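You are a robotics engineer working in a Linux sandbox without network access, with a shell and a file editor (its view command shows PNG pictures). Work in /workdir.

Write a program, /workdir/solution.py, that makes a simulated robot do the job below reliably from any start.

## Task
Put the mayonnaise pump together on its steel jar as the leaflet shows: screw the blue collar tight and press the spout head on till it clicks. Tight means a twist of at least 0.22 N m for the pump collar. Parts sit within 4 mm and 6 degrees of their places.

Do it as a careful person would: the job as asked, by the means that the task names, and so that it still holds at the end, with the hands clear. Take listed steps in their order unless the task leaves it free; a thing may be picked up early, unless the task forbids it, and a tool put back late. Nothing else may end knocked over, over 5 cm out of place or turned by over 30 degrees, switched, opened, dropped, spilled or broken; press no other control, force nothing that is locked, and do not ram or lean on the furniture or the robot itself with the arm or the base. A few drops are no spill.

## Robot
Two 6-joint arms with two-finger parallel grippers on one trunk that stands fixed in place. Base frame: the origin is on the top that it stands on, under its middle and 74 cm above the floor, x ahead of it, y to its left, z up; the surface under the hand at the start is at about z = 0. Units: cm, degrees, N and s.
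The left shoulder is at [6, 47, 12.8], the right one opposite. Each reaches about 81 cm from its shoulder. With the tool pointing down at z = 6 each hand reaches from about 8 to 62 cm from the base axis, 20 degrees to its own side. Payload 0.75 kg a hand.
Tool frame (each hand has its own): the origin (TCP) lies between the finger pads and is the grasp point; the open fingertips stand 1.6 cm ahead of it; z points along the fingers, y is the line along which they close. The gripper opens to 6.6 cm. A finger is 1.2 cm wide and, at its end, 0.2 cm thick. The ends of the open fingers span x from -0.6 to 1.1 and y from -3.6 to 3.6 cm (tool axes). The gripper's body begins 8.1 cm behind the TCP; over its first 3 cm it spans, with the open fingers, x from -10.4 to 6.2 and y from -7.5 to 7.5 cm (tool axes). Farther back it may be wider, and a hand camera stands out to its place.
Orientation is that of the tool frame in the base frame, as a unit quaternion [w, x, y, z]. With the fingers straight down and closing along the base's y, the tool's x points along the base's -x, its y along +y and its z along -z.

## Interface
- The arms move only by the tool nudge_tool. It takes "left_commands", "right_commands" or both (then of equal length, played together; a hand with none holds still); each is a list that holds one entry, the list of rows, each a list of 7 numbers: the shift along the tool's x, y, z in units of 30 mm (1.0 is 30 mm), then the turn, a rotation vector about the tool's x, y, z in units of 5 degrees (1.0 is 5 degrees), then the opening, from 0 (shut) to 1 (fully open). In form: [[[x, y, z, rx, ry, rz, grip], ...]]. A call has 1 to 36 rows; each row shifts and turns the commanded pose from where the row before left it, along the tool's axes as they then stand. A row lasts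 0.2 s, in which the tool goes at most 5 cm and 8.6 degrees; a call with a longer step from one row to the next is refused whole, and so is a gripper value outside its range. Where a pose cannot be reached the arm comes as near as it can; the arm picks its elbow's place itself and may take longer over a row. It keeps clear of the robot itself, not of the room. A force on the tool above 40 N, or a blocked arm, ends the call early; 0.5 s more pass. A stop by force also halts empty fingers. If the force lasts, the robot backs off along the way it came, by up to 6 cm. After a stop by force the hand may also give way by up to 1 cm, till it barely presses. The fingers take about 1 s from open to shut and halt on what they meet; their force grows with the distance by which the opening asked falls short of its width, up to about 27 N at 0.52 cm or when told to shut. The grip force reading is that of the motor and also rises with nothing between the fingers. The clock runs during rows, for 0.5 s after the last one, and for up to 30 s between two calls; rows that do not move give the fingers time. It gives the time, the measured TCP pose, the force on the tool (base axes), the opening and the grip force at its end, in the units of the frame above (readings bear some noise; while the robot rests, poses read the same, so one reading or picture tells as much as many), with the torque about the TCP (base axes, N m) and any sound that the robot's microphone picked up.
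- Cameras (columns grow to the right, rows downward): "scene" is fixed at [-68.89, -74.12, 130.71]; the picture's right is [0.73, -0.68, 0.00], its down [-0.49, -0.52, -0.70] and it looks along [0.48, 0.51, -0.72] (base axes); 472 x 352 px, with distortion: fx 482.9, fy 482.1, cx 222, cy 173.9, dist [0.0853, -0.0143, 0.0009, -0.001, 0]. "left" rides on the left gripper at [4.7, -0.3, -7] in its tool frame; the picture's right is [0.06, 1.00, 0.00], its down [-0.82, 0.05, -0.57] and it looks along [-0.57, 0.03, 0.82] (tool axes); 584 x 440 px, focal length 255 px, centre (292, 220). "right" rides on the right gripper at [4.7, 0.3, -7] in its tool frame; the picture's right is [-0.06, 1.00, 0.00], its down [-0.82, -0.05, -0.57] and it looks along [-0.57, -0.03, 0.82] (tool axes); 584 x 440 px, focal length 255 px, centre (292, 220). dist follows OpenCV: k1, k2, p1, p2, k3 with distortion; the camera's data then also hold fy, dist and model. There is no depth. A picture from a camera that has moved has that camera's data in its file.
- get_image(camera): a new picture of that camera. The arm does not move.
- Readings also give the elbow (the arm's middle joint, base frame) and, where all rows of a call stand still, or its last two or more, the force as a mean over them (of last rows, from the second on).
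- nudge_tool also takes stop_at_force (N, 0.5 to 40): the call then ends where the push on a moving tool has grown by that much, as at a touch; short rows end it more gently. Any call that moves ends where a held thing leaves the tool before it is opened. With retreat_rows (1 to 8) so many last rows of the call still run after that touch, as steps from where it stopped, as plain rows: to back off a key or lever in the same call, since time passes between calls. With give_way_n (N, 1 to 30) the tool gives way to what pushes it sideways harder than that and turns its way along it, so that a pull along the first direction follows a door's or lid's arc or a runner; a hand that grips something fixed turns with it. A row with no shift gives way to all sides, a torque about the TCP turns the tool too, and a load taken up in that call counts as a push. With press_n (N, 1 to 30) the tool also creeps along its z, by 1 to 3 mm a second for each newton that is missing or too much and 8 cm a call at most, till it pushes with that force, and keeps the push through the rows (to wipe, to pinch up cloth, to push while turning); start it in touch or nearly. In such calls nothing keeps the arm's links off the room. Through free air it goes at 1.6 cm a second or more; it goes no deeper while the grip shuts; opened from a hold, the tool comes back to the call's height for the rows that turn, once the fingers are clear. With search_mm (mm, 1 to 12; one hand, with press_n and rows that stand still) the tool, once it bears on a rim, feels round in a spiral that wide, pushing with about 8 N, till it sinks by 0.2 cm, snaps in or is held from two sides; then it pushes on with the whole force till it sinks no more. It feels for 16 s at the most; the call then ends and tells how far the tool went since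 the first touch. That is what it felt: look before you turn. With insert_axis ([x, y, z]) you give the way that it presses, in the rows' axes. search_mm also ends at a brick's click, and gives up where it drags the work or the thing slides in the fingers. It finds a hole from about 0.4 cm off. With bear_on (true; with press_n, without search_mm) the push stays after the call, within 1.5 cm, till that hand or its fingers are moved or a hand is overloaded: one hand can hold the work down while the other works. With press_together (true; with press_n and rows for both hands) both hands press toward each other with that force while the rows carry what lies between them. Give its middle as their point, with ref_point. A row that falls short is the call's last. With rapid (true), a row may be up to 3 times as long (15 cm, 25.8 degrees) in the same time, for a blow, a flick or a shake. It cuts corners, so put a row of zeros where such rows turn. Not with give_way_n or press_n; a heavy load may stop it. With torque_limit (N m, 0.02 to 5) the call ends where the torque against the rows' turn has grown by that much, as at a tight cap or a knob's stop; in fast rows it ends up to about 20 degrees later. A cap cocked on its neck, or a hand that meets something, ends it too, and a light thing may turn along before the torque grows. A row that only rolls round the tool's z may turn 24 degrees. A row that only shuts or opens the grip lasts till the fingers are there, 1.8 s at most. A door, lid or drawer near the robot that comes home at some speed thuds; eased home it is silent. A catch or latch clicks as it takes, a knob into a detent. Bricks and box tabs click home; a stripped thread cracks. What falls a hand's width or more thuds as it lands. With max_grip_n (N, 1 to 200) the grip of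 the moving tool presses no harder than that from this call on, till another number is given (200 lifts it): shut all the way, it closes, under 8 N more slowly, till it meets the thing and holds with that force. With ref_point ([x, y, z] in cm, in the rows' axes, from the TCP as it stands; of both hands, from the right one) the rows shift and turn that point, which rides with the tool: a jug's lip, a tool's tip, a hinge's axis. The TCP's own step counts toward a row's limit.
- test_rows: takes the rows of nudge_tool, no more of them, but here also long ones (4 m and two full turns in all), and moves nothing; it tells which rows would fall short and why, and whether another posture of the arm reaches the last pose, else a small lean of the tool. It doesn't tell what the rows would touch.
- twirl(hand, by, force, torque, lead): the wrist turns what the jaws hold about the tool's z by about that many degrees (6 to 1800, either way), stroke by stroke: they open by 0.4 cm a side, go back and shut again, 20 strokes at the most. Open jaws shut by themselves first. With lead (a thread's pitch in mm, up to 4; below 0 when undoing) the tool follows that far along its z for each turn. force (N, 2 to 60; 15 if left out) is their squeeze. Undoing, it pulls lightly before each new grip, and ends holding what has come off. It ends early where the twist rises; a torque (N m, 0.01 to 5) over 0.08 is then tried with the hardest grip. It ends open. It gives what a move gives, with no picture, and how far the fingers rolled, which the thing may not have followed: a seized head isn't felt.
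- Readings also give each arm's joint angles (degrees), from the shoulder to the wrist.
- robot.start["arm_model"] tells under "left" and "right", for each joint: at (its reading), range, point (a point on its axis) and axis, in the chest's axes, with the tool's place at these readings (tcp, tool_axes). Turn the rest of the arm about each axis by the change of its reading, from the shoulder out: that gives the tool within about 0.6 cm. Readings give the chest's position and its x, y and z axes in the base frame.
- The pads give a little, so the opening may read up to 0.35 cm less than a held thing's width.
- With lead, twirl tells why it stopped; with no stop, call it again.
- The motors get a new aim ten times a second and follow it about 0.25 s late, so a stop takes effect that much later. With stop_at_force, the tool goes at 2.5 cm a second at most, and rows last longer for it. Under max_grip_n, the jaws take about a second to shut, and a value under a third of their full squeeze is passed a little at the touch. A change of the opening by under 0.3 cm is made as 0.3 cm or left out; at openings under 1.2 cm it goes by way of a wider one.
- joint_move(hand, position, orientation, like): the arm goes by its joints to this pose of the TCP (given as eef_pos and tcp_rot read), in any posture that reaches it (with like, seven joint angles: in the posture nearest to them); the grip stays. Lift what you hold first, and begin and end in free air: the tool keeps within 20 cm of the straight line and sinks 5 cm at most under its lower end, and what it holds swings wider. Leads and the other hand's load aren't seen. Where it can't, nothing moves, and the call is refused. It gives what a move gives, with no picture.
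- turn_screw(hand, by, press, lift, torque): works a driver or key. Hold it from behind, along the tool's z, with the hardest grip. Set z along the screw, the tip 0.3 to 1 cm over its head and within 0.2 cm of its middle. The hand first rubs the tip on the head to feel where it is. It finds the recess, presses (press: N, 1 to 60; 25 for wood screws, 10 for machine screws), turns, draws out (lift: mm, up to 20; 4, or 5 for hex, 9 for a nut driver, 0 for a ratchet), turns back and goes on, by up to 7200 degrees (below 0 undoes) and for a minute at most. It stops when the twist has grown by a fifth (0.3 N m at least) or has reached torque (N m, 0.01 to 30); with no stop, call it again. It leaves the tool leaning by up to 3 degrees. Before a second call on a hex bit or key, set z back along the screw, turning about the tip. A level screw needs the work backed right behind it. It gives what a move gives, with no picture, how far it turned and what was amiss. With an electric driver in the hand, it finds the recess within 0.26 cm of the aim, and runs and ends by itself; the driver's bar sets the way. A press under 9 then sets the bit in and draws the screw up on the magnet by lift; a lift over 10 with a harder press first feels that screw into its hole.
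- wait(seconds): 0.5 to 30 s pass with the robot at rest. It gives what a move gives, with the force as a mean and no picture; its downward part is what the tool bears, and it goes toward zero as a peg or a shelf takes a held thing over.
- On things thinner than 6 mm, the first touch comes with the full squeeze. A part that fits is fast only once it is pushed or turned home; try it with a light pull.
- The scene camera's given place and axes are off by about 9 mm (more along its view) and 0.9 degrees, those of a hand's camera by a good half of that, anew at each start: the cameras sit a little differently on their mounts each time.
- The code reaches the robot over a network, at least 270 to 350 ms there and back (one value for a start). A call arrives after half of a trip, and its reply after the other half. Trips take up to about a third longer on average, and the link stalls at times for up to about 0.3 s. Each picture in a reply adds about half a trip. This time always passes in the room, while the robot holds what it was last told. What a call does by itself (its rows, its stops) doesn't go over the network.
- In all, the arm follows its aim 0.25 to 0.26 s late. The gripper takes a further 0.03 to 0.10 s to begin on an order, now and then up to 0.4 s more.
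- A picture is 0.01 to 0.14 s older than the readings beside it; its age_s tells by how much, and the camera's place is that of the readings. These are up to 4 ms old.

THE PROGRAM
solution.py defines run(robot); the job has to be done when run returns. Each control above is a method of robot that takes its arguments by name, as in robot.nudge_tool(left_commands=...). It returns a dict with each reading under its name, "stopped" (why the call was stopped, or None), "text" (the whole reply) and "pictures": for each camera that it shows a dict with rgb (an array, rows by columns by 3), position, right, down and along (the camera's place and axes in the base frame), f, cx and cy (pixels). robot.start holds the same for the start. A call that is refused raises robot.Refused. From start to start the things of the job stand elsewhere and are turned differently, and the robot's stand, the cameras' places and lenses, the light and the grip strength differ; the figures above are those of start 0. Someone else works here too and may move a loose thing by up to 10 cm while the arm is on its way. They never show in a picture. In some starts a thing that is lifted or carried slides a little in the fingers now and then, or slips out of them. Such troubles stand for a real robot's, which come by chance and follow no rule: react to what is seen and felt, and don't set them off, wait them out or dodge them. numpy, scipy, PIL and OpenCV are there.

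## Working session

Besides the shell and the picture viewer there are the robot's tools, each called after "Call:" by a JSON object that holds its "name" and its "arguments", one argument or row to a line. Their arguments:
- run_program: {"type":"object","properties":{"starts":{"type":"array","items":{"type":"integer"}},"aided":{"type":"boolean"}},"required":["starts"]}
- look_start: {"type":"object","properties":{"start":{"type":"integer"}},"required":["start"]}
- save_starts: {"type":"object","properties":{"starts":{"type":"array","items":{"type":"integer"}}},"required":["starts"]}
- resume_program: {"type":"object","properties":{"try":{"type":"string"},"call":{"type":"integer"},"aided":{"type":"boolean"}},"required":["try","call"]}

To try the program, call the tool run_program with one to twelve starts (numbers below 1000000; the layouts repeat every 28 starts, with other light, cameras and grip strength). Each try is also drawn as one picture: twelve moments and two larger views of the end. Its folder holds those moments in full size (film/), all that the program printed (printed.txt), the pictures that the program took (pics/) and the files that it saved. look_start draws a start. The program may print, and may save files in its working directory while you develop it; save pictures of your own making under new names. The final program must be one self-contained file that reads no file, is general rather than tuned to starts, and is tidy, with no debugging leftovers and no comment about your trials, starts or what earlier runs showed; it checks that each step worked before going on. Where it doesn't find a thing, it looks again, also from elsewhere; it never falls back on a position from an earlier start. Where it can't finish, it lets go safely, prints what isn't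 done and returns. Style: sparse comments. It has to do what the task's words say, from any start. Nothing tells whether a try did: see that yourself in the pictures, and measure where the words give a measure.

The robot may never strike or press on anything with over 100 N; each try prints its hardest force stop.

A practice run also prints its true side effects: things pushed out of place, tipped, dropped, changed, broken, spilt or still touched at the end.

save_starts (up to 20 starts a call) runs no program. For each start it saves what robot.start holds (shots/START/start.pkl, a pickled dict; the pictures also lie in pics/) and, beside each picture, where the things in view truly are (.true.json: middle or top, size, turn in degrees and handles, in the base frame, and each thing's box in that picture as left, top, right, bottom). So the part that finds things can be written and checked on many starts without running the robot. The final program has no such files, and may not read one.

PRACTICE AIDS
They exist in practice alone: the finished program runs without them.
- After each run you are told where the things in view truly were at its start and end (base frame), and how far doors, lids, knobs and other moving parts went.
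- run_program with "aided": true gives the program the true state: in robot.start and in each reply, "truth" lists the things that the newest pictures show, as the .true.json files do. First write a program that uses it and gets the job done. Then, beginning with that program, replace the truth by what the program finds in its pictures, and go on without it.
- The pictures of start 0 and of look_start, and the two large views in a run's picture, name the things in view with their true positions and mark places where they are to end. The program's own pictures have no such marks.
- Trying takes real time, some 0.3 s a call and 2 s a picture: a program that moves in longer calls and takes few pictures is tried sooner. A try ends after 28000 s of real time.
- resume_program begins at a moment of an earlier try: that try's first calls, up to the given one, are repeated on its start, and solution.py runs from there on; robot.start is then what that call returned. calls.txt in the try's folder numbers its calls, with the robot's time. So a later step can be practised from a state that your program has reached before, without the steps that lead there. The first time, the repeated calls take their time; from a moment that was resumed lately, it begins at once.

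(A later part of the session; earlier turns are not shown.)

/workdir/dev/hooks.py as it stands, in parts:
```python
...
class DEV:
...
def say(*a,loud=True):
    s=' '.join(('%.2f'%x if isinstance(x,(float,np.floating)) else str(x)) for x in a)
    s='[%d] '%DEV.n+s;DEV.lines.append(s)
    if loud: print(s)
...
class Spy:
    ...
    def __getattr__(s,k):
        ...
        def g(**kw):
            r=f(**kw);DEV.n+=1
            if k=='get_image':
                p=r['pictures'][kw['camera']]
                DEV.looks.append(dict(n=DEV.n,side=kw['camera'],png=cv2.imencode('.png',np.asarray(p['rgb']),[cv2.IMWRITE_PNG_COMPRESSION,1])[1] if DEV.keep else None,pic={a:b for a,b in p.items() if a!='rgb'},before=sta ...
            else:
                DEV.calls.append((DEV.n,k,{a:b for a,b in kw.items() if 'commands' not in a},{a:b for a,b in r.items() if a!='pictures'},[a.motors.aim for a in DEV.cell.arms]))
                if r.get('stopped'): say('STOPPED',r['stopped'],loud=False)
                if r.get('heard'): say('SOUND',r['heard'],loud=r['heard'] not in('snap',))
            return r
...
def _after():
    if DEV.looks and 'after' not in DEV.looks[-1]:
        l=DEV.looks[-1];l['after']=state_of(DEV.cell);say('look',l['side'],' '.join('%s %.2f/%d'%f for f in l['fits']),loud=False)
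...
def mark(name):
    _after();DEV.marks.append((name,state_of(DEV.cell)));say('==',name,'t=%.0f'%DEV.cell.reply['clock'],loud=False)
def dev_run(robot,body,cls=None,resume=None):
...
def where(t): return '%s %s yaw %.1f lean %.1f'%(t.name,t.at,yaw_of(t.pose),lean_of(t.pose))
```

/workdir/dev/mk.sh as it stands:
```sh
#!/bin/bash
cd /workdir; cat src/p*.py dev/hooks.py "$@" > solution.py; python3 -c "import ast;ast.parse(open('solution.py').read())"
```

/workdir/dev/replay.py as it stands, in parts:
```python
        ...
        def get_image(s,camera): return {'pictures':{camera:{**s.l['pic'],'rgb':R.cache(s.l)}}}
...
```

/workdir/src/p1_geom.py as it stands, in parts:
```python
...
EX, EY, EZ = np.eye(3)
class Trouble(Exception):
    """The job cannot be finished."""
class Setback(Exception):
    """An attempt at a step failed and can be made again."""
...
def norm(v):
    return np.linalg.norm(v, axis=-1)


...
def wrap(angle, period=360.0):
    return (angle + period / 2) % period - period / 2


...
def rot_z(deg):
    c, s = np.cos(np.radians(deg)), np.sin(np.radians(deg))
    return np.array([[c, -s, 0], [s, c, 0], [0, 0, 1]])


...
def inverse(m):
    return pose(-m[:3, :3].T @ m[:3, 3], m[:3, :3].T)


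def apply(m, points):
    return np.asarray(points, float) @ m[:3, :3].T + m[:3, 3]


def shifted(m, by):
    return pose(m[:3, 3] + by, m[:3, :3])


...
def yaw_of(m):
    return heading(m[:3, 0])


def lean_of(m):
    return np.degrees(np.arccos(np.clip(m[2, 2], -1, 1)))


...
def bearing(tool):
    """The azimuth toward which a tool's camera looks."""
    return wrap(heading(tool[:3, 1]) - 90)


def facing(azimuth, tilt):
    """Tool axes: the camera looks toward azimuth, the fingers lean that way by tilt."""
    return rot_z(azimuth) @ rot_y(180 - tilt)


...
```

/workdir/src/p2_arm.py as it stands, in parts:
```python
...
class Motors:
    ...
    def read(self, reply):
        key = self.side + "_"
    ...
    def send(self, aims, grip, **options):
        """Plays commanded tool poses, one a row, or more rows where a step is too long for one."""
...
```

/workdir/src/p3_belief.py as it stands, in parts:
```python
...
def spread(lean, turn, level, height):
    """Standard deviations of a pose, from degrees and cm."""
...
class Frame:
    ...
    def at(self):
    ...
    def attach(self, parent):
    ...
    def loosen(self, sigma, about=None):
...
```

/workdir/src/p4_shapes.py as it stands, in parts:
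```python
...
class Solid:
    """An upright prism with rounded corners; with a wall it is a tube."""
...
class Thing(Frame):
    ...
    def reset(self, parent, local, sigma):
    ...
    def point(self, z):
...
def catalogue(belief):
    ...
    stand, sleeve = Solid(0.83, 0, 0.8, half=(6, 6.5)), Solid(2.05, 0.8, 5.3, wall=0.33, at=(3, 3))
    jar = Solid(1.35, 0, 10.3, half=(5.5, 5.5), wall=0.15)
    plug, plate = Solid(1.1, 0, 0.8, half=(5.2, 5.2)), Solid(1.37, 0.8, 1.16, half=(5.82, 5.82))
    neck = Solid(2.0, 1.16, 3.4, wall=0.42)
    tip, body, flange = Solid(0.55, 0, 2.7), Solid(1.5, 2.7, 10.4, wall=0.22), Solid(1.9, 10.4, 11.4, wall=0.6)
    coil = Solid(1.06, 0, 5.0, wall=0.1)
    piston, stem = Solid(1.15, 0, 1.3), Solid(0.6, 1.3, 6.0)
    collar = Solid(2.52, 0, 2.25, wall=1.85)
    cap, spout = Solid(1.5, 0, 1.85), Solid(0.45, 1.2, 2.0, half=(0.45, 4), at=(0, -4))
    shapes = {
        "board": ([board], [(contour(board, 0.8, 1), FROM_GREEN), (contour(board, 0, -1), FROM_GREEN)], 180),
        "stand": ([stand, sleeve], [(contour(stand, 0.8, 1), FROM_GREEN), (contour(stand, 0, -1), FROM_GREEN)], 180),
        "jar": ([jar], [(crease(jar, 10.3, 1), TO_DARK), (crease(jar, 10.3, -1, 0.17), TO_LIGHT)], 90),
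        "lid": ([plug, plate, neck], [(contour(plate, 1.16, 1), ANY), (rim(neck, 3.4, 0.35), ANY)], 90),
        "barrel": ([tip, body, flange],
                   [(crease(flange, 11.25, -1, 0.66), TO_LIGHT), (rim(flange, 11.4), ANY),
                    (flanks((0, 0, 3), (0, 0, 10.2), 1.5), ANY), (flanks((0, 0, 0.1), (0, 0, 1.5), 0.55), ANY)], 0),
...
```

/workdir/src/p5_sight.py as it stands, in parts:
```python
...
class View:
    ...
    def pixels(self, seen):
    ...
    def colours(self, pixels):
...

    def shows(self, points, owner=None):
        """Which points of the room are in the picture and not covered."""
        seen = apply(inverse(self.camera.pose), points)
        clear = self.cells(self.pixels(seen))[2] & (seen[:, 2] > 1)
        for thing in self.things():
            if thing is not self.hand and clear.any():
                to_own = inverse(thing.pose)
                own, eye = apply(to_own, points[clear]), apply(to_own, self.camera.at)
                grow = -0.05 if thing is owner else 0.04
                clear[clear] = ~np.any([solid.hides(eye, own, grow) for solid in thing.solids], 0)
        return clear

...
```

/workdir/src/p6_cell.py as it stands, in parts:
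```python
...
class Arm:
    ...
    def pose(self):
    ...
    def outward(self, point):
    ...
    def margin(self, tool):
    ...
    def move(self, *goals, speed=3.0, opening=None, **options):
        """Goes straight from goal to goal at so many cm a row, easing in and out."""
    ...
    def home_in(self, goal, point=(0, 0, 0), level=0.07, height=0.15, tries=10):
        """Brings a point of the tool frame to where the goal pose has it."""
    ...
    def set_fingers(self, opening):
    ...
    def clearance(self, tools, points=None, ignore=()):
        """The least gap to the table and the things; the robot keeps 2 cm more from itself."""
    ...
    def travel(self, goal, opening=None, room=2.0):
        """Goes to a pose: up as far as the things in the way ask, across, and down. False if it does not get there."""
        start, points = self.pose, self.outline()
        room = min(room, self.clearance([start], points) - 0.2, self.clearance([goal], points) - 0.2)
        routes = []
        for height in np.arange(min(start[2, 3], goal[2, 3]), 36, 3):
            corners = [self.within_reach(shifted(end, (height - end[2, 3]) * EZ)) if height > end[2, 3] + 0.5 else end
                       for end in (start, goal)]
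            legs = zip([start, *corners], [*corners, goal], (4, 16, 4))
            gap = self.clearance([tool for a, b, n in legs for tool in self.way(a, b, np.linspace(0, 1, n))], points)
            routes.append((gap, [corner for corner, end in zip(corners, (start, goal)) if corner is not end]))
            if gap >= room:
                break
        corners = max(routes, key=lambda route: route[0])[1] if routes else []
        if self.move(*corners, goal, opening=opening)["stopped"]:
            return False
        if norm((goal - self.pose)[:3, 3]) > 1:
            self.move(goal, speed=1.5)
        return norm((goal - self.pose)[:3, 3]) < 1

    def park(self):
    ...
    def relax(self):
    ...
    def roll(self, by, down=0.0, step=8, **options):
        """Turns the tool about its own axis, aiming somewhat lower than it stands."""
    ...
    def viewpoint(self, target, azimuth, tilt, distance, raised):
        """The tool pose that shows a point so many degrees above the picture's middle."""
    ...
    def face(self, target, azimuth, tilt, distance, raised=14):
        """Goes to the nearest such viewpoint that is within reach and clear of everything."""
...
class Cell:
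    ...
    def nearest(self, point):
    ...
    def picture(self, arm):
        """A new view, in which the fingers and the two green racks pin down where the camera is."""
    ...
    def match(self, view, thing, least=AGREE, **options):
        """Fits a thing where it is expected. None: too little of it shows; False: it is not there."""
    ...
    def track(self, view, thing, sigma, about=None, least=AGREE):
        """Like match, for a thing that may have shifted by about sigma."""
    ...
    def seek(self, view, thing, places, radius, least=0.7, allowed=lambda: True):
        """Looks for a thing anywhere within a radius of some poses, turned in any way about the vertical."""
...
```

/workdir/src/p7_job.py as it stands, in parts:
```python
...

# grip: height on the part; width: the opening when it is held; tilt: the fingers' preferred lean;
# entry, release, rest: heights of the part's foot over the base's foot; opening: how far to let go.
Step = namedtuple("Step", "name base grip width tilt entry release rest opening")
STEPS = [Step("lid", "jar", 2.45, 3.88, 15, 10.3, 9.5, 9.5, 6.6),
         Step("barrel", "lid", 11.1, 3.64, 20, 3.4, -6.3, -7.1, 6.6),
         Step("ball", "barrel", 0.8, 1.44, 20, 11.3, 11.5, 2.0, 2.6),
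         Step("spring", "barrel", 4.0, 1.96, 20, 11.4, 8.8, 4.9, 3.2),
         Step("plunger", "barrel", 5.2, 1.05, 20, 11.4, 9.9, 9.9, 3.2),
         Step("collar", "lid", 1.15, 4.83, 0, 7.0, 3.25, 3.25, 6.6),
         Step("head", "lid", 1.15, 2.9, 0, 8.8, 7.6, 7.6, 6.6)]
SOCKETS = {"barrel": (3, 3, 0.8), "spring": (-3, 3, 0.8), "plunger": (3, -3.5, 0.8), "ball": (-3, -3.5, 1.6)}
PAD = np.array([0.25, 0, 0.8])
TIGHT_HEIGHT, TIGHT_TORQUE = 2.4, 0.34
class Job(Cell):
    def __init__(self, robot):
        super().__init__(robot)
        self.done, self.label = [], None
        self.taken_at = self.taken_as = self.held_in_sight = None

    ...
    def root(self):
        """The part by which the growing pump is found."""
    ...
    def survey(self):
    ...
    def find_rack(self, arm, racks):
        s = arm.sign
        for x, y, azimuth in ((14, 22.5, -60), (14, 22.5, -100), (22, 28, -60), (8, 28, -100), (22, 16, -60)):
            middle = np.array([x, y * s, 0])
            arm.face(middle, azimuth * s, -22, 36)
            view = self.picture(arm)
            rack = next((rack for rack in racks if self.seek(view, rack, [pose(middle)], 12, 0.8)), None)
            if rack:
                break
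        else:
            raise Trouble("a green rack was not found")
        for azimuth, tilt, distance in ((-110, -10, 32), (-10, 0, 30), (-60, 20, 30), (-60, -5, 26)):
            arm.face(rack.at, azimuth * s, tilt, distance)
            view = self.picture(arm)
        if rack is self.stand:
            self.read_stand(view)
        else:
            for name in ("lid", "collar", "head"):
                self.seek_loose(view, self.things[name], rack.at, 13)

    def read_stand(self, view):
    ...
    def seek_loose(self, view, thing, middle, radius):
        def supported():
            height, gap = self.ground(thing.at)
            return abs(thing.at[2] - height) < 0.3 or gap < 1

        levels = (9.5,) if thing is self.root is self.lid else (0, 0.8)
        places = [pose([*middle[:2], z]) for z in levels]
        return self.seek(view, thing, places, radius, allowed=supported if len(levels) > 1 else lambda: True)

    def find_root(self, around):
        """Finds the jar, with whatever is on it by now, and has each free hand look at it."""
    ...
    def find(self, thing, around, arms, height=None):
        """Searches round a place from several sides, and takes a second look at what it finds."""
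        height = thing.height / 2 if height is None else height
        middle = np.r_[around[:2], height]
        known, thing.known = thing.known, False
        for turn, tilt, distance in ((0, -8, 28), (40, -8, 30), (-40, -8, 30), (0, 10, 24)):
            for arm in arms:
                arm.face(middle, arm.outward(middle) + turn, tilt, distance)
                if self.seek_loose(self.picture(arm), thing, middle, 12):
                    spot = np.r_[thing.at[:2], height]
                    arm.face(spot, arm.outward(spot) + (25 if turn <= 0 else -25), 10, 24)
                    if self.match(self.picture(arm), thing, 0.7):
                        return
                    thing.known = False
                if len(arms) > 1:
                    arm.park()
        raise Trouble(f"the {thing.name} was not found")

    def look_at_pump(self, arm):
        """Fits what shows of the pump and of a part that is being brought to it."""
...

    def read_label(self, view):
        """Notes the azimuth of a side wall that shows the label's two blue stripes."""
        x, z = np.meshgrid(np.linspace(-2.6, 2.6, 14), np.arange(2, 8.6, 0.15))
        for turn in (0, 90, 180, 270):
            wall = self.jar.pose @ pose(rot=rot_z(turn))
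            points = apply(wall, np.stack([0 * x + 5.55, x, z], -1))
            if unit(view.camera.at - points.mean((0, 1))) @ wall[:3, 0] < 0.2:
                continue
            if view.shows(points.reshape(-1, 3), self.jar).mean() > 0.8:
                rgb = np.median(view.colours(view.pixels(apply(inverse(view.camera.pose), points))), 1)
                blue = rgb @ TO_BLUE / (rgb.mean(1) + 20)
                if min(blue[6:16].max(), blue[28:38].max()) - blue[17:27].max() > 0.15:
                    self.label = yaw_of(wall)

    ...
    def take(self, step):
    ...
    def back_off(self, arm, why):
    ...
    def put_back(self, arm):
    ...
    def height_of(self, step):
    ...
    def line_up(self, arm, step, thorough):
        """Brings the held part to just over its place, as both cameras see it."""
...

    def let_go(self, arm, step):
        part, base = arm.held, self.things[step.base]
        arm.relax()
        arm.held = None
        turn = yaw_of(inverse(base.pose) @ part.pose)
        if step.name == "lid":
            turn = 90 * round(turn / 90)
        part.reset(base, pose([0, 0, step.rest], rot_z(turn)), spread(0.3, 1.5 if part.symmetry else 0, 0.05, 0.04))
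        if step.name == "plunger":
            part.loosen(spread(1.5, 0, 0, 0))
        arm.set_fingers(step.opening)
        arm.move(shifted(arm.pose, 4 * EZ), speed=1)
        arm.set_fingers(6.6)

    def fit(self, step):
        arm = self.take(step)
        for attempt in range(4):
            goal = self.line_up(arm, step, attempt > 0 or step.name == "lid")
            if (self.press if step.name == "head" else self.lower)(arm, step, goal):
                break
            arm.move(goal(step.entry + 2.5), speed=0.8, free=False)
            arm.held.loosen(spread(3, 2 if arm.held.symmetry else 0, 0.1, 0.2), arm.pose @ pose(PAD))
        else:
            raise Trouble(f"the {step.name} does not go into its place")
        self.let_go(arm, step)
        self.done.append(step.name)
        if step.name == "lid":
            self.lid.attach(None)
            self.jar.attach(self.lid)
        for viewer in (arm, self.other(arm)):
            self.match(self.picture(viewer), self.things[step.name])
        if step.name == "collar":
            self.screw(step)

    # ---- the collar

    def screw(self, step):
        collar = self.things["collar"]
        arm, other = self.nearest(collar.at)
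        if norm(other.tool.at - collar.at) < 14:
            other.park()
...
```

```bash
cd /workdir && cp -r src tmp/src_020 && python3 - <<'E'
import re
def sub(f,a,b,n=1):
    s=open(f).read();assert s.count(a)>=1,(f,a);open(f,'w').write(s.replace(a,b,n))
J='src/p7_job.py';C='src/p6_cell.py';S='src/p4_shapes.py'
sub(C,"for height in np.arange(min(start[2, 3], goal[2, 3]), 36, 3):","for height in max(start[2, 3], goal[2, 3]) + np.arange(0, 24, 3):")
sub(C,"""        corners = max(routes, key=lambda route: route[0])[1] if routes else []
""","""            if gap >= room or height > 33:
                break
        corners = max(routes, key=lambda route: route[0])[1]
""")
sub(C,"""            if gap >= room:
                break
""","")
sub(S,"Solid(0.45, 1.2, 2.0, half=(0.45, 4), at=(0, -4))","Solid(0.33, 1.27, 1.93, half=(0.33, 4), at=(0, -4))")
s=open(J).read()
a=s.index("# grip: height");b=s.index("SOCKETS =")
s=s[:a]+'''# grip: height on the part; width: the opening when it is held; tilt: the fingers' preferred lean;
# entry, release, rest: heights of the part's foot over the base's foot; opening: how far to let go;
# lean: how far the part may lean once it is in place.
Step = namedtuple("Step", "name base grip width tilt entry release rest opening lean")
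STEPS = [Step("lid", "jar", 2.45, 3.88, 15, 10.3, 9.5, 9.5, 6.6, 2.5),
         Step("barrel", "lid", 11.1, 3.64, 20, 3.4, -6.3, -7.1, 6.6, 4),
         Step("ball", "barrel", 0.8, 1.44, 20, 11.8, 12.0, 2.0, 2.6, 0),
         Step("spring", "barrel", 4.0, 1.96, 20, 11.4, 8.9, 4.9, 3.2, 0),
         Step("plunger", "barrel", 5.2, 1.05, 20, 11.4, 9.9, 9.9, 3.2, 12),
         Step("collar", "lid", 1.15, 4.83, 0, 7.0, 3.25, 3.25, 6.6, 5),
         Step("head", "lid", 1.15, 2.9, 0, 8.8, 7.6, 7.6, 6.6, 6)]
'''+s[b:]
a=s.index("    def let_go(");
s=s[:a]+'''    def let_go(self, arm, step):
        part, base = arm.held, self.things[step.base]
        arm.relax()
        arm.held = None
        turn = yaw_of(inverse(base.pose) @ part.pose)
        if step.name == "lid":
            turn = 90 * round(turn / 90)
        part.reset(base, pose([0, 0, step.rest], rot_z(turn)), spread(0.3, 1.5 if part.symmetry else 0, 0.05, 0.04))
        if step.name == "plunger":
            part.loosen(spread(1.5, 0, 0, 0))
        self.root.loosen(spread(0, 0.7, 0.08, 0))
        arm.set_fingers(step.opening)
        if arm.motors.opening < step.opening - 0.35:
            arm.set_fingers(arm.motors.opening - 0.35)
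        arm.move(shifted(arm.pose, 4 * EZ), speed=1)
        arm.set_fingers(6.6)

    def inspect(self, arm, step):
        """Checks that the part that was let go sits in its place."""
        part = self.things[step.name]
        if step.name in ("ball", "spring"):
            seen = seated = any(self.lies_in_barrel(step, turn) for turn in (0, 40, -40))
        else:
            seen = False
            for viewer in (arm, self.other(arm)):
                view = self.picture(viewer)
                self.track(view, self.root, spread(0, 3, 0.4, 0))
                seen = self.track(view, part, spread(4, 3 if part.symmetry else 0, 0.2, 0.4)) or seen
            place = inverse(self.things[step.base].pose) @ part.pose
            seated = abs(place[2, 3] - step.rest) < 0.35 and lean_of(place) < step.lean
        if not seen:
            part.known = False
        if not (seen and seated):
            raise Setback(f"the {step.name} does not sit in its place")

    def lies_in_barrel(self, step, turn):
        """From above, the ball shows lighter than its seat, and the spring makes the bore glint."""
        arm, barrel = self.nearest(self.stand.at)[0], self.things["barrel"]
        for _ in range(3):
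            top = barrel.point(barrel.height)
            goals = [arm.viewpoint(top, arm.outward(top) + turn + more, -10, 13, 25) for more in (0, -40, 40, -80, 80)]
            arm.travel(next((g for g in goals if arm.margin(g) > 7 and arm.clearance([g]) > 2), goals[0]))
            view = self.picture(arm)
            if not self.track(view, self.lid, spread(0, 3, 0.4, 0)):
                self.find_root(self.lid.at)
            elif self.match(view, barrel) and norm(apply(inverse(barrel.pose), view.camera.at)[:2]) < 0.7:
                break
        middle, seat, coil = (view.rings(barrel, z, np.linspace(inner, outer, 5))
                              for z, inner, outer in ((3.2, 0.1, 0.5), (2.9, 0.95, 1.15), (9.8, 0.8, 1.1)))
        glint = abs(np.diff(coil)).mean()
        if step.name == "spring":
            return glint > 1.6 * self.bare_glint
        self.bare_glint = glint
        return np.median(middle) > 1.1 * np.median(seat)

    def fit(self, step):
        if step.name == "head":
            self.find_label()
        arm = self.take(step)
        for attempt in range(4):
            goal = self.line_up(arm, step, attempt > 0 or step.name == "lid")
            if (self.press if step.name == "head" else self.lower)(arm, step, goal):
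                break
            arm.move(goal(step.entry + 2.5), speed=0.8, free=False)
            arm.held.loosen(spread(3, 2 if arm.held.symmetry else 0, 0.1, 0.2), arm.pose @ pose(PAD))
        else:
            raise Trouble(f"the {step.name} does not go into its place")
        self.let_go(arm, step)
        self.inspect(arm, step)
        self.done.append(step.name)
        if step.name == "lid":
            self.lid.attach(None)
            self.jar.attach(self.lid)

    # ---- the collar

    def screw(self, step):
        collar = self.things["collar"]
        arm, other = self.nearest(collar.at)
        if norm(other.tool.at - collar.at) < 14:
            other.park()
        other.face(self.lid.point(4), other.outward(collar.at), 42, 32, 5)
        arm.travel(pose(collar.point(step.grip + PAD[2] + 4), facing(arm.outward(collar.at), 0)), 6.6)
        for stroke in range(8):
            self.grip_collar(arm, step, 1 + (stroke == 0))
            tight = self.turn_collar(arm)
            arm.relax()
            arm.set_fingers(6.4)
            collar.loosen(spread(0, 0, 0.02, 0.25))
            self.lid.loosen(spread(0, 2, 0.1, 0))
            self.look_at_pump(other)
            if tight:
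                break
        arm.move(shifted(arm.pose, 7 * EZ), speed=1)
        self.look_at_pump(arm)
        if not tight or self.height_of(step) > TIGHT_HEIGHT + 0.3:
            raise Trouble("the collar is not screwed down tight")
        self.done.append("thread")

    def grip_collar(self, arm, step, looks):
        collar = self.things["collar"]

        def grasp():
            return pose(collar.point(step.grip + PAD[2]), facing(arm.outward(collar.at) + 160, 0))
        arm.roll(-160 - arm.motors.q[5])
        for _ in range(looks):
            if self.look_at_pump(arm) is False and not self.look_at_pump(self.other(arm)):
                arm.move(shifted(arm.pose, 7 * EZ), speed=1)
                self.find_root(self.lid.at)
                raise Setback("the jar is not where it was")
            arm.move(grasp(), speed=1)
        arm.home_in(grasp())
        arm.set_fingers(0)
        if abs(arm.motors.opening - step.width) > 0.35:
            self.back_off(arm, "the collar was not gripped well")

    def turn_collar(self, arm):
        """One stroke. True once the collar stands up to the tightening torque."""
        motors, idle = arm.motors, [0.13, 0.13]
        while motors.q[5] < 150:
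            if not arm.roll(min(80, 160 - motors.q[5]), 0.35, 6, torque_limit=0.2)["stopped"]:
                idle.append(motors.torque[2])
                continue
            arm.move(shifted(arm.pose, -0.5 * EZ), free=False)
            firm = 0
            for _ in range(15):
                if motors.q[5] > 168:
                    break
                motors.send([motors.aim @ pose(rot=rot_z(1.5 if firm == 0 else 0))] * 2, 0)
                firm = firm + 1 if motors.torque[2] > np.median(idle) + TIGHT_TORQUE else 0
                if firm == 2:
                    return True
            if motors.torque[2] > np.median(idle) + TIGHT_TORQUE / 2:
                break
        return False

    # ---- the whole

    def persist(self, action, step):
        for attempt in range(5):
            try:
                return action(step)
            except Setback as setback:
                print(f"{setback}; trying again")
        raise Trouble(f"every attempt with the {step.name} failed")

    def assemble(self):
        self.survey()
        for step in STEPS:
            self.persist(self.fit, step)
            if step.name == "collar":
                self.persist(self.screw, step)

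    def clear_off(self):
        """Sets down whatever is held and takes the hands away."""
        for arm in sorted(self.arms, key=lambda arm: -arm.tool.at[2]):
            if arm.held:
                self.put_back(arm)
            elif arm.motors.opening < 6:
                arm.set_fingers(6.6)
            arm.park()

    def left_to_do(self):
        todo = [f"fit the {step.name}" for step in STEPS if step.name not in self.done]
        return todo + ["screw the collar tight"] * ("thread" not in self.done)


def run(robot):
    job = Job(robot)
    for stage in (job.assemble, job.clear_off):
        try:
            stage()
        except (Trouble, robot.Refused) as trouble:
            print(f"stopped: {trouble}")
    todo = job.left_to_do()
    print("not done: " + ", ".join(todo) if todo else "the pump is assembled")
'''
open(J,'w').write(s)
sub(J,"""        self.done, self.label = [], None
""","""        self.done, self.label, self.bare_glint = [], None, None
""")
sub(J,"""                self.seek_loose(view, self.things[name], rack.at, 13)
""","""                if not self.seek_loose(view, self.things[name], rack.at, 13):
                    self.things[name].value = rack.pose
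""")
sub(J,"""        return self.seek(view, thing, places, radius, allowed=supported if len(levels) > 1 else lambda: True)
""","""        least = 0.6 if thing.name == "head" else 0.7
        return self.seek(view, thing, places, radius, least, supported if len(levels) > 1 else lambda: True)
""")
sub(J,"if self.match(self.picture(arm), thing, 0.7):","if self.match(self.picture(arm), thing, 0.65):")
sub(J,"        known, thing.known = thing.known, False\n","        thing.known = False\n")
sub(J,"""    def read_label(self, view):""",'''    def find_label(self):
        for azimuth, arm in product((-45, -90, -135, -10), self.arms):
            if self.label is None:
                self.other(arm).park()
                arm.face(self.jar.point(6), azimuth * arm.sign, 20, 28, 10)
                self.look_at_pump(arm)
        if self.label is None:
            raise Trouble("the jar's label was not found")

    def read_label(self, view):''')
sub('src/p5_sight.py',"    def shows(self",'''    def rings(self, thing, z, radii):
        """The brightness round circles about a thing's axis, one row a circle."""
        circle = np.array([rot_z(turn)[:, 0] for turn in range(0, 360, 6)])
        points = radii[:, None, None] * circle + z * EZ
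        return self.colours(self.pixels(apply(inverse(self.camera.pose) @ thing.pose, points))).mean(-1)

    def shows(self''')
E
cat > dev/full.py <<'E'
def _wrap(cls,name,before=None,after=None):
    f=getattr(cls,name)
    def g(s,*a,**k):
        if before: before(s,*a,**k)
        r=f(s,*a,**k)
        if after: _after();after(s,r,*a,**k)
        return r
    setattr(cls,name,g)
def _rel(c,step):
    rel=inverse(c.things[step.base].pose)@c.things[step.name].pose
    return '%s lean %.1f yaw %.1f'%(rel[:3,3],lean_of(rel),wrap(yaw_of(rel),90))
_wrap(Job,'fit',lambda c,step:mark('%s %d'%(step.name,sum(m[0].startswith(step.name) for m in DEV.marks))))
_wrap(Job,'screw',lambda c,step:mark('screw %d'%sum(m[0].startswith('screw') for m in DEV.marks)))
_wrap(Job,'find',lambda c,t,*a,**k:say('find',t.name,loud=False),lambda c,r,t,*a,**k:say('found',where(t),loud=len(DEV.marks)>0))
_wrap(Job,'choose_grasp',None,lambda c,r,step:say('grasp',r[0].side,'az %.0f tilt %.0f'%(bearing(c.things[step.name].pose@r[1]),180-lean_of(r[1])),where(c.things[step.name]),loud=False))
_wrap(Job,'line_up',None,lambda c,r,arm,step,*a:say('lined',_rel(c,step),'in hand',apply(arm.held.value,[0,0,step.grip]),arm.held.value[:3,2],loud=False))
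for n in ('lower','press'): _wrap(Job,n,None,lambda c,r,arm,step,g:say('lowered',step.name,r,_rel(c,step),'F',arm.motors.force,loud=not r))
_wrap(Job,'turn_collar',None,lambda c,r,arm:say('stroke',r,'q5 %.0f tq %.2f'%(arm.motors.q[5],arm.motors.torque[2]),_rel(c,STEPS[5]),where(c.lid),loud=False))
_wrap(Job,'inspect',None,lambda c,r,arm,step:say('inspected',step.name,_rel(c,step),loud=False))
_wrap(Job,'screw',None,lambda c,r,step:say('screwed',_rel(c,step),loud=False))
_wrap(View,'rings',None,lambda v,r,t,z,radii:say('rings',z,'%.1f %.2f'%(np.median(r),abs(np.diff(r)).mean()),loud=False))
_init=Setback.__init__
def _si(s,why): _init(s,why);_after();say('SETBACK',why,loud=False)
Setback.__init__=_si
def body(c):
    try:
        try: c.assemble()
        except (Trouble,c.robot.Refused) as e: say('TROUBLE',e)
        c.clear_off()
        if c.left_to_do(): say('NOT DONE',c.left_to_do())
    finally:
        _after();c.robot.r.get_image(camera='scene')
def run(robot): dev_run(robot,body,Job)
E
sed -i "s/loud=r\['heard'\] not in('snap',)/loud=False/" dev/hooks.py; dev/mk.sh dev/full.py; sed -n '/def travel/,/def park/p' src/p6_cell.py; df -h /workdir | tail -1; du -sh runs
```

```text
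    def travel(self, goal, opening=None, room=2.0):
        """Goes to a pose: up as far as the things in the way ask, across, and down. False if it does not get there."""
        start, points = self.pose, self.outline()
        room = min(room, self.clearance([start], points) - 0.2, self.clearance([goal], points) - 0.2)
        routes = []
        for height in max(start[2, 3], goal[2, 3]) + np.arange(0, 24, 3):
            corners = [self.within_reach(shifted(end, (height - end[2, 3]) * EZ)) if height > end[2, 3] + 0.5 else end
                       for end in (start, goal)]
            legs = zip([start, *corners], [*corners, goal], (4, 16, 4))
            gap = self.clearance([tool for a, b, n in legs for tool in self.way(a, b, np.linspace(0, 1, n))], points)
            routes.append((gap, [corner for corner, end in zip(corners, (start, goal)) if corner is not end]))
            if gap >= room or height > 33:
                break
        corners = max(routes, key=lambda route: route[0])[1]
        if self.move(*corners, goal, opening=opening)["stopped"]:
            return False
        if norm((goal - self.pose)[:3, 3]) > 1:
            self.move(goal, speed=1.5)
        return norm((goal - self.pose)[:3, 3]) < 1

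    def park(self):
/dev/vda        252G  3.1G   79G   4% /
1.3G	runs
```

Call:
{"name": "run_program", "arguments": {
  "starts": [16,36,43,44,45,46,47,48,49,50,51,52],
  "aided": true
}}

```text
start 16: the program ran to its end; ended at 759 s after 371 calls; force stops 0; side effects: none; picture: runs/021_start16/film.png
truly, at the start (base frame, cm): pump jar middle [18.6, 3.8, 5.2], turned -54.0 degrees; pump lid middle [20.0, 29.1, 2.5], turned -84.0 degrees; pump barrel middle [20.0, -23.0, 6.5], turned -90.0 degrees; valve ball middle [13.5, -17.0, 2.4], turned -90.0 degrees; pump spring middle [20.0, -17.0, 3.3], turned -90.0 degrees; pump plunger middle [13.5, -23.0, 3.8], turned -90.0 degrees; pump collar middle [10.0, 28.0, 1.9], turned -84.0 degrees; spout head middle [17.7, 18.3, 1.9], turned -84.0 degrees; mayonnaise pump leaflet middle [43.1, 2.7, 13.3], turned -94.0 degrees; draining stand middle [17.0, -20.0, 2.7], turned -90.0 degrees; draining board middle [17.3, 25.3, 0.4], turned -84.0 degrees
truly, at the end (base frame, cm): pump jar middle [18.6, 3.8, 5.2], turned -54.0 degrees; pump lid middle [18.5, 3.8, 11.2], turned -143.0 degrees; pump plunger middle [18.5, 3.8, 15.3], turned -93.0 degrees; pump collar middle [18.5, 3.8, 13.0], turned -104.0 degrees; spout head middle [15.8, 1.7, 18.2], turned -53.0 degrees; draining board middle [17.3, 25.3, 0.4], turned -84.0 degrees; draining stand middle [17.0, -19.9, 2.7], turned -89.0 degrees; mayonnaise pump leaflet middle [43.1, 2.7, 13.3], turned -94.0 degrees

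start 36: the program ran to its end; ended at 823 s after 396 calls; force stops 0; side effects: none; picture: runs/021_start36/film.png
truly, at the start (base frame, cm): pump jar middle [18.6, -1.8, 5.2], turned -104.0 degrees; pump lid middle [19.2, 30.7, 2.5], turned -82.0 degrees; pump barrel middle [20.0, -23.0, 6.5], turned -90.0 degrees; valve ball middle [13.5, -17.0, 2.4], turned -90.0 degrees; pump spring middle [20.0, -17.0, 3.3], turned -90.0 degrees; pump plunger middle [13.5, -23.0, 3.8], turned -90.0 degrees; pump collar middle [9.3, 29.3, 1.9], turned -82.0 degrees; spout head middle [17.3, 19.8, 1.9], turned -82.0 degrees; mayonnaise pump leaflet middle [45.9, -1.0, 13.3], turned -101.0 degrees; draining stand middle [17.0, -20.0, 2.7], turned -90.0 degrees; draining board middle [16.7, 26.8, 0.4], turned -82.0 degrees
truly, at the end (base frame, cm): pump jar middle [18.5, -1.8, 5.2], turned -103.0 degrees; pump lid middle [18.3, -2.0, 11.2], turned -103.0 degrees; pump plunger middle [18.3, -1.9, 15.3], turned -88.0 degrees; pump collar middle [18.3, -2.0, 13.0], turned -91.0 degrees; spout head middle [15.0, -1.2, 18.1], turned -102.0 degrees; draining board middle [16.7, 26.8, 0.4], turned -82.0 degrees; draining stand middle [17.1, -20.0, 2.7], turned -90.0 degrees; mayonnaise pump leaflet middle [45.9, -1.0, 13.3], turned -101.0 degrees

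start 43: the program ran to its end; ended at 795 s after 410 calls; force stops 0; side effects: none; picture: runs/021_start43/film.png
truly, at the start (base frame, cm): pump jar middle [17.9, 3.1, 5.2], turned -75.0 degrees; pump lid middle [19.7, 28.4, 2.5], turned -86.0 degrees; pump barrel middle [18.3, -23.1, 6.5], turned -78.0 degrees; valve ball middle [10.7, -18.5, 2.4], turned -78.0 degrees; pump spring middle [17.1, -17.2, 3.3], turned -78.0 degrees; pump plunger middle [12.0, -24.4, 3.8], turned -78.0 degrees; pump collar middle [9.7, 27.7, 1.9], turned -86.0 degrees; spout head middle [17.1, 17.7, 1.9], turned -86.0 degrees; mayonnaise pump leaflet middle [45.5, -5.2, 13.3], turned -89.0 degrees; draining stand middle [14.8, -20.8, 2.7], turned -78.0 degrees; draining board middle [16.9, 24.7, 0.4], turned -86.0 degrees
truly, at the end (base frame, cm): pump jar middle [17.9, 3.1, 5.2], turned -76.0 degrees; pump lid middle [17.9, 3.0, 11.2], turned -74.0 degrees; pump plunger middle [17.9, 3.0, 15.3], turned -73.0 degrees; pump collar middle [17.9, 3.0, 13.0], turned -95.0 degrees; spout head middle [14.7, 2.0, 18.1], turned -73.0 degrees; draining board middle [16.9, 24.7, 0.4], turned -86.0 degrees; draining stand middle [14.8, -20.8, 2.7], turned -78.0 degrees; mayonnaise pump leaflet middle [45.5, -5.2, 13.3], turned -89.0 degrees
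[75] lowered lid False [ 0.05 -0.07  9.92] lean 0.9 yaw 0.0 F [-0.4  0.3 13.5]

start 44: the program ran to its end; ended at 781 s after 380 calls; force stops 0; side effects: none; picture: runs/021_start44/film.png
truly, at the start (base frame, cm): pump jar middle [18.6, 3.8, 5.2], turned -54.0 degrees; pump lid middle [20.0, 29.1, 2.5], turned -84.0 degrees; pump barrel middle [20.0, -23.0, 6.5], turned -90.0 degrees; valve ball middle [13.5, -17.0, 2.4], turned -90.0 degrees; pump spring middle [20.0, -17.0, 3.3], turned -90.0 degrees; pump plunger middle [13.5, -23.0, 3.8], turned -90.0 degrees; pump collar middle [10.0, 28.0, 1.9], turned -84.0 degrees; spout head middle [17.7, 18.3, 1.9], turned -84.0 degrees; mayonnaise pump leaflet middle [43.1, 2.7, 13.3], turned -94.0 degrees; draining stand middle [17.0, -20.0, 2.7], turned -90.0 degrees; draining board middle [17.3, 25.3, 0.4], turned -84.0 degrees
truly, at the end (base frame, cm): pump jar middle [18.7, 3.8, 5.2], turned -55.0 degrees; pump lid middle [18.7, 3.6, 11.2], turned -145.0 degrees; pump plunger middle [18.7, 3.6, 15.3], turned -93.0 degrees; pump collar middle [18.7, 3.6, 13.0], turned -92.0 degrees; spout head middle [15.9, 1.7, 18.2], turned -55.0 degrees; draining board middle [17.3, 25.3, 0.4], turned -84.0 degrees; draining stand middle [16.9, -19.8, 2.7], turned -90.0 degrees; mayonnaise pump leaflet middle [43.1, 2.7, 13.3], turned -94.0 degrees

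start 45: the program ran to its end; ended at 802 s after 358 calls; force stops 0; side effects: none; picture: runs/021_start45/film.png
truly, at the start (base frame, cm): pump jar middle [13.0, -0.4, 5.2], turned -90.0 degrees; pump lid middle [13.9, 24.4, 2.5], turned -84.0 degrees; pump barrel middle [15.0, -28.0, 6.5], turned -90.0 degrees; valve ball middle [8.5, -22.0, 2.4], turned -90.0 degrees; pump spring middle [15.0, -22.0, 3.3], turned -90.0 degrees; pump plunger middle [8.5, -28.0, 3.8], turned -90.0 degrees; pump collar middle [4.0, 23.4, 1.9], turned -84.0 degrees; spout head middle [11.6, 13.6, 1.9], turned -84.0 degrees; draining stand middle [12.0, -25.0, 2.7], turned -90.0 degrees; mayonnaise pump leaflet middle [41.2, -0.6, 13.3], turned -96.0 degrees
truly, at the end (base frame, cm): pump jar middle [13.0, -0.4, 5.2], turned -90.0 degrees; pump lid middle [13.1, -0.3, 11.2], turned -91.0 degrees; pump plunger middle [13.0, -0.2, 15.3], turned -53.0 degrees; pump collar middle [13.1, -0.3, 13.0], turned -77.0 degrees; spout head middle [11.6, 13.6, 1.9], turned -84.0 degrees; draining stand middle [12.0, -24.9, 2.7], turned -89.0 degrees; draining board middle [11.3, 20.6, 0.4], turned -84.0 degrees; mayonnaise pump leaflet middle [41.2, -0.6, 13.3], turned -96.0 degrees
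[355] TROUBLE the jar's label was not found
[357] NOT DONE ['fit the head']

start 46: the program ran to its end; ended at 939 s after 431 calls; force stops 0; side effects: none; picture: runs/021_start46/film.png
truly, at the start (base frame, cm): pump jar middle [16.1, 0.7, 5.2], turned -81.0 degrees; pump lid middle [17.0, 27.8, 2.5], turned -86.0 degrees; pump barrel middle [20.0, -23.0, 6.5], turned -90.0 degrees; valve ball middle [13.5, -17.0, 2.4], turned -90.0 degrees; pump spring middle [20.0, -17.0, 3.3], turned -90.0 degrees; pump plunger middle [13.5, -23.0, 3.8], turned -90.0 degrees; pump collar middle [7.0, 27.1, 1.9], turned -86.0 degrees; spout head middle [14.4, 17.1, 1.9], turned -86.0 degrees; mayonnaise pump leaflet middle [39.6, -1.6, 13.3], turned -81.0 degrees; draining stand middle [17.0, -20.0, 2.7], turned -90.0 degrees; draining board middle [14.3, 24.1, 0.4], turned -86.0 degrees
truly, at the end (base frame, cm): pump jar middle [16.1, 0.7, 5.2], turned -82.0 degrees; pump lid middle [16.1, 0.5, 11.2], turned -82.0 degrees; pump plunger middle [15.9, 0.5, 15.3], turned -82.0 degrees; pump collar middle [16.1, 0.5, 13.0], turned -83.0 degrees; spout head middle [12.5, -0.1, 18.0], turned -82.0 degrees; draining stand middle [17.1, -19.9, 2.7], turned -90.0 degrees; draining board middle [14.3, 24.1, 0.4], turned -86.0 degrees; mayonnaise pump leaflet middle [39.6, -1.6, 13.3], turned -81.0 degrees
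[71] found jar [15.79  0.34  0.  ] yaw 8.7 lean 0.0
[92] found jar [15.83  0.35 -0.  ] yaw 8.8 lean 0.0
[113] found jar [15.86  0.36 -0.  ] yaw 8.7 lean 0.0

start 47: the program ran to its end; ended at 797 s after 385 calls; force stops 0; side effects: none; picture: runs/021_start47/film.png
truly, at the start (base frame, cm): pump jar middle [13.6, -1.3, 5.2], turned -80.0 degrees; pump lid middle [13.8, 23.3, 2.5], turned -93.0 degrees; pump barrel middle [15.0, -28.0, 6.5], turned -90.0 degrees; valve ball middle [8.5, -22.0, 2.4], turned -90.0 degrees; pump spring middle [15.0, -22.0, 3.3], turned -90.0 degrees; pump plunger middle [8.5, -28.0, 3.8], turned -90.0 degrees; pump collar middle [3.8, 23.8, 1.9], turned -93.0 degrees; spout head middle [9.9, 13.0, 1.9], turned -93.0 degrees; draining stand middle [12.0, -25.0, 2.7], turned -90.0 degrees; mayonnaise pump leaflet middle [39.9, -2.4, 13.3], turned -109.0 degrees; green t-shirt middle [34.2, -72.8, 4.4], its own corners (two of the hem, then the upper outer ends) [[24.7, -73.7, 0.5], [35.2, -70.8, 0.2], [26.1, -85.7, 1.2], [27.2, -66.8, 0.1]], the middle of its top edge [45.3, -76.0, 0.5], 12% lying open
truly, at the end (base frame, cm): pump jar middle [13.6, -1.2, 5.2], turned -80.0 degrees; pump lid middle [13.7, -1.1, 11.2], turned -80.0 degrees; pump plunger middle [13.7, -1.1, 15.3], turned -59.0 degrees; pump collar middle [13.7, -1.1, 13.0], turned -84.0 degrees; spout head middle [10.4, -1.6, 18.2], turned -81.0 degrees; draining stand middle [12.0, -25.0, 2.7], turned -90.0 degrees; draining board middle [10.6, 19.9, 0.4], turned -93.0 degrees; mayonnaise pump leaflet middle [39.9, -2.4, 13.3], turned -109.0 degrees
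the head is not where it was; trying again
[348] found head [16.59 22.28  0.8 ] yaw -91.4 lean 0.0

start 48: the program ran to its end; ended at 802 s after 395 calls; force stops 0; side effects: none; picture: runs/021_start48/film.png
truly, at the start (base frame, cm): pump jar middle [12.6, -5.6, 5.2], turned -105.0 degrees; pump lid middle [14.7, 24.5, 2.5], turned -90.0 degrees; pump barrel middle [15.0, -28.0, 6.5], turned -90.0 degrees; valve ball middle [8.5, -22.0, 2.4], turned -90.0 degrees; pump spring middle [15.0, -22.0, 3.3], turned -90.0 degrees; pump plunger middle [8.5, -28.0, 3.8], turned -90.0 degrees; pump collar middle [4.7, 24.5, 1.9], turned -90.0 degrees; spout head middle [11.4, 14.0, 1.9], turned -90.0 degrees; draining stand middle [12.0, -25.0, 2.7], turned -90.0 degrees; green t-shirt middle [34.2, -72.8, 4.4], its own corners (two of the hem, then the upper outer ends) [[24.7, -73.7, 0.5], [35.2, -70.8, 0.2], [26.1, -85.7, 1.2], [27.2, -66.8, 0.1]], the middle of its top edge [45.3, -76.0, 0.5], 12% lying open; mayonnaise pump leaflet middle [36.1, -2.2, 13.3], turned -89.0 degrees; draining board middle [11.7, 21.0, 0.4], turned -90.0 degrees
truly, at the end (base frame, cm): pump jar middle [12.6, -5.6, 5.2], turned -106.0 degrees; pump lid middle [12.6, -5.6, 11.2], turned -106.0 degrees; pump plunger middle [12.5, -5.7, 15.3], turned -62.0 degrees; pump collar middle [12.6, -5.6, 13.0], turned -95.0 degrees; spout head middle [9.1, -4.8, 18.0], turned -104.0 degrees; draining stand middle [12.1, -24.9, 2.7], turned -90.0 degrees; draining board middle [11.7, 21.0, 0.4], turned -90.0 degrees; mayonnaise pump leaflet middle [36.1, -2.2, 13.3], turned -89.0 degrees

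start 49: the program ran to its end; ended at 954 s after 462 calls; force stops 0; side effects: none; picture: runs/021_start49/film.png
truly, at the start (base frame, cm): pump jar middle [13.9, -8.0, 5.2], turned -115.0 degrees; pump lid middle [14.0, 24.5, 2.5], turned -87.0 degrees; pump barrel middle [14.1, -28.0, 6.5], turned -90.0 degrees; pump spring middle [14.1, -22.0, 3.3], turned -90.0 degrees; pump plunger middle [7.6, -28.1, 3.8], turned -90.0 degrees; pump collar middle [4.0, 24.0, 1.9], turned -87.0 degrees; spout head middle [11.2, 13.9, 1.9], turned -87.0 degrees; draining stand middle [11.1, -25.0, 2.7], turned -90.0 degrees; mayonnaise pump leaflet middle [39.6, -4.2, 13.3], turned -100.0 degrees; green t-shirt middle [34.2, -72.8, 4.4], its own corners (two of the hem, then the upper outer ends) [[24.7, -73.7, 0.5], [35.2, -70.8, 0.2], [26.1, -85.7, 1.2], [27.2, -66.8, 0.1]], the middle of its top edge [45.3, -76.0, 0.5], 12% lying open
truly, at the end (base frame, cm): pump jar middle [13.8, -8.0, 5.2], turned -116.0 degrees; pump lid middle [13.8, -8.0, 11.2], turned -115.0 degrees; pump plunger middle [13.8, -8.0, 15.3], turned -62.0 degrees; pump collar middle [13.8, -8.0, 13.0], turned -86.0 degrees; spout head middle [10.5, -7.2, 18.0], turned -104.0 degrees; draining stand middle [11.1, -25.1, 2.7], turned -90.0 degrees; draining board middle [10.8, 20.9, 0.4], turned -88.0 degrees; mayonnaise pump leaflet middle [39.6, -4.2, 13.3], turned -100.0 degrees
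truly, parts that move: brown delivery carton left bottom flap turns from 90 (shut) to 0 (open) degrees: 0 at the start, 0 to 0 on the way, 0 at the end; brown delivery carton front bottom flap turns from 90 (shut) to 0 (open) degrees: 0 at the start, 0 to 0 on the way, 0 at the end
the lid slipped out of the fingers; trying again
[58] found lid [13.57 24.4   0.81] yaw 8.6 lean 0.0
the head slid in the fingers; trying again
the head slid in the fingers; trying again

start 50: the program ran to its end; ended at 798 s after 409 calls; force stops 0; side effects: none; picture: runs/021_start50/film.png
truly, at the start (base frame, cm): pump jar middle [18.8, 5.2, 5.2], turned -96.0 degrees; pump lid middle [18.7, 30.1, 2.5], turned -77.0 degrees; pump barrel middle [18.7, -23.0, 6.5], turned -89.0 degrees; valve ball middle [12.2, -17.1, 2.4], turned -89.0 degrees; pump spring middle [18.7, -17.0, 3.3], turned -89.0 degrees; pump plunger middle [12.2, -23.1, 3.8], turned -89.0 degrees; pump collar middle [9.0, 27.9, 1.9], turned -77.0 degrees; spout head middle [17.8, 19.1, 1.9], turned -77.0 degrees; mayonnaise pump leaflet middle [45.3, -5.8, 13.3], turned -97.0 degrees; draining stand middle [15.7, -20.0, 2.7], turned -89.0 degrees; draining board middle [16.6, 26.0, 0.4], turned -77.0 degrees
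truly, at the end (base frame, cm): pump jar middle [18.9, 5.2, 5.2], turned -96.0 degrees; pump lid middle [18.9, 5.1, 11.2], turned -95.0 degrees; pump plunger middle [18.9, 5.0, 15.3], turned -93.0 degrees; pump collar middle [18.9, 5.1, 13.0], turned -78.0 degrees; spout head middle [15.6, 5.3, 18.1], turned -94.0 degrees; draining board middle [16.6, 26.0, 0.4], turned -77.0 degrees; draining stand middle [15.7, -20.1, 2.7], turned -89.0 degrees; mayonnaise pump leaflet middle [45.3, -5.8, 13.3], turned -97.0 degrees
[69] lowered lid False [-0.15 -0.06  9.89] lean 0.9 yaw -0.1 F [ 0.1  3.8 11.8]

start 51: the program ran to its end; ended at 456 s after 217 calls; force stops 0; side effects: none; picture: runs/021_start51/film.png
truly, at the start (base frame, cm): pump jar middle [16.4, 5.4, 5.2], turned -96.0 degrees; pump lid middle [19.7, 27.3, 2.5], turned -91.0 degrees; pump barrel middle [20.0, -23.0, 6.5], turned -90.0 degrees; valve ball middle [13.5, -17.0, 2.4], turned -90.0 degrees; pump spring middle [20.0, -17.0, 3.3], turned -90.0 degrees; pump plunger middle [13.5, -23.0, 3.8], turned -90.0 degrees; pump collar middle [9.7, 27.4, 1.9], turned -91.0 degrees; spout head middle [16.2, 16.8, 1.9], turned -91.0 degrees; mayonnaise pump leaflet middle [42.3, 4.7, 13.3], turned -92.0 degrees; draining board middle [16.7, 23.8, 0.4], turned -91.0 degrees; draining stand middle [17.0, -20.0, 2.7], turned -90.0 degrees
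truly, at the end (base frame, cm): pump jar middle [16.4, 5.4, 5.2], turned -96.0 degrees; pump lid middle [16.4, 5.3, 11.2], turned -96.0 degrees; pump barrel middle [16.4, 5.3, 8.1], turned -73.0 degrees; valve ball middle [16.3, 5.3, 6.3], turned -119.0 degrees; pump spring middle [20.0, -17.0, 3.3], turned -90.0 degrees; pump plunger middle [13.5, -23.0, 3.8], turned -90.0 degrees; pump collar middle [9.7, 27.4, 1.9], turned -91.0 degrees; spout head middle [16.2, 16.8, 1.9], turned -91.0 degrees; draining board middle [16.7, 23.8, 0.4], turned -91.0 degrees; draining stand middle [17.0, -20.0, 2.7], turned -90.0 degrees; mayonnaise pump leaflet middle [42.3, 4.7, 13.3], turned -92.0 degrees
the hand did not get to the spring; trying again
the hand did not get to the spring; trying again
the hand did not get to the spring; trying again
the hand did not get to the spring; trying again
the hand did not get to the spring; trying again
[214] TROUBLE every attempt with the spring failed
[216] NOT DONE ['fit the spring', 'fit the plunger', 'fit the collar', 'fit the head', 'screw the collar tight']

start 52: the program ran to its end; ended at 795 s after 373 calls; force stops 0; side effects: none; picture: runs/021_start52/film.png
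truly, at the start (base frame, cm): pump jar middle [13.5, -3.1, 5.2], turned -103.0 degrees; pump lid middle [14.4, 25.7, 2.5], turned -83.0 degrees; pump barrel middle [15.0, -28.0, 6.5], turned -90.0 degrees; pump spring middle [15.0, -22.0, 3.3], turned -90.0 degrees; pump plunger middle [8.5, -28.0, 3.8], turned -90.0 degrees; pump collar middle [4.5, 24.5, 1.9], turned -83.0 degrees; spout head middle [12.3, 14.9, 1.9], turned -83.0 degrees; draining stand middle [12.0, -25.0, 2.7], turned -90.0 degrees; draining board middle [11.8, 21.8, 0.4], turned -83.0 degrees
truly, at the end (base frame, cm): pump jar middle [13.4, -3.0, 5.2], turned -105.0 degrees; pump lid middle [13.4, -3.0, 11.2], turned -106.0 degrees; pump plunger middle [13.4, -3.1, 15.3], turned -91.0 degrees; pump collar middle [13.4, -3.0, 13.0], turned -87.0 degrees; spout head middle [10.2, -2.1, 18.1], turned -106.0 degrees; draining stand middle [12.0, -24.9, 2.7], turned -90.0 degrees; draining board middle [11.8, 21.8, 0.4], turned -83.0 degrees; mayonnaise pump leaflet middle [36.5, 1.9, 13.3], turned -92.0 degrees
```

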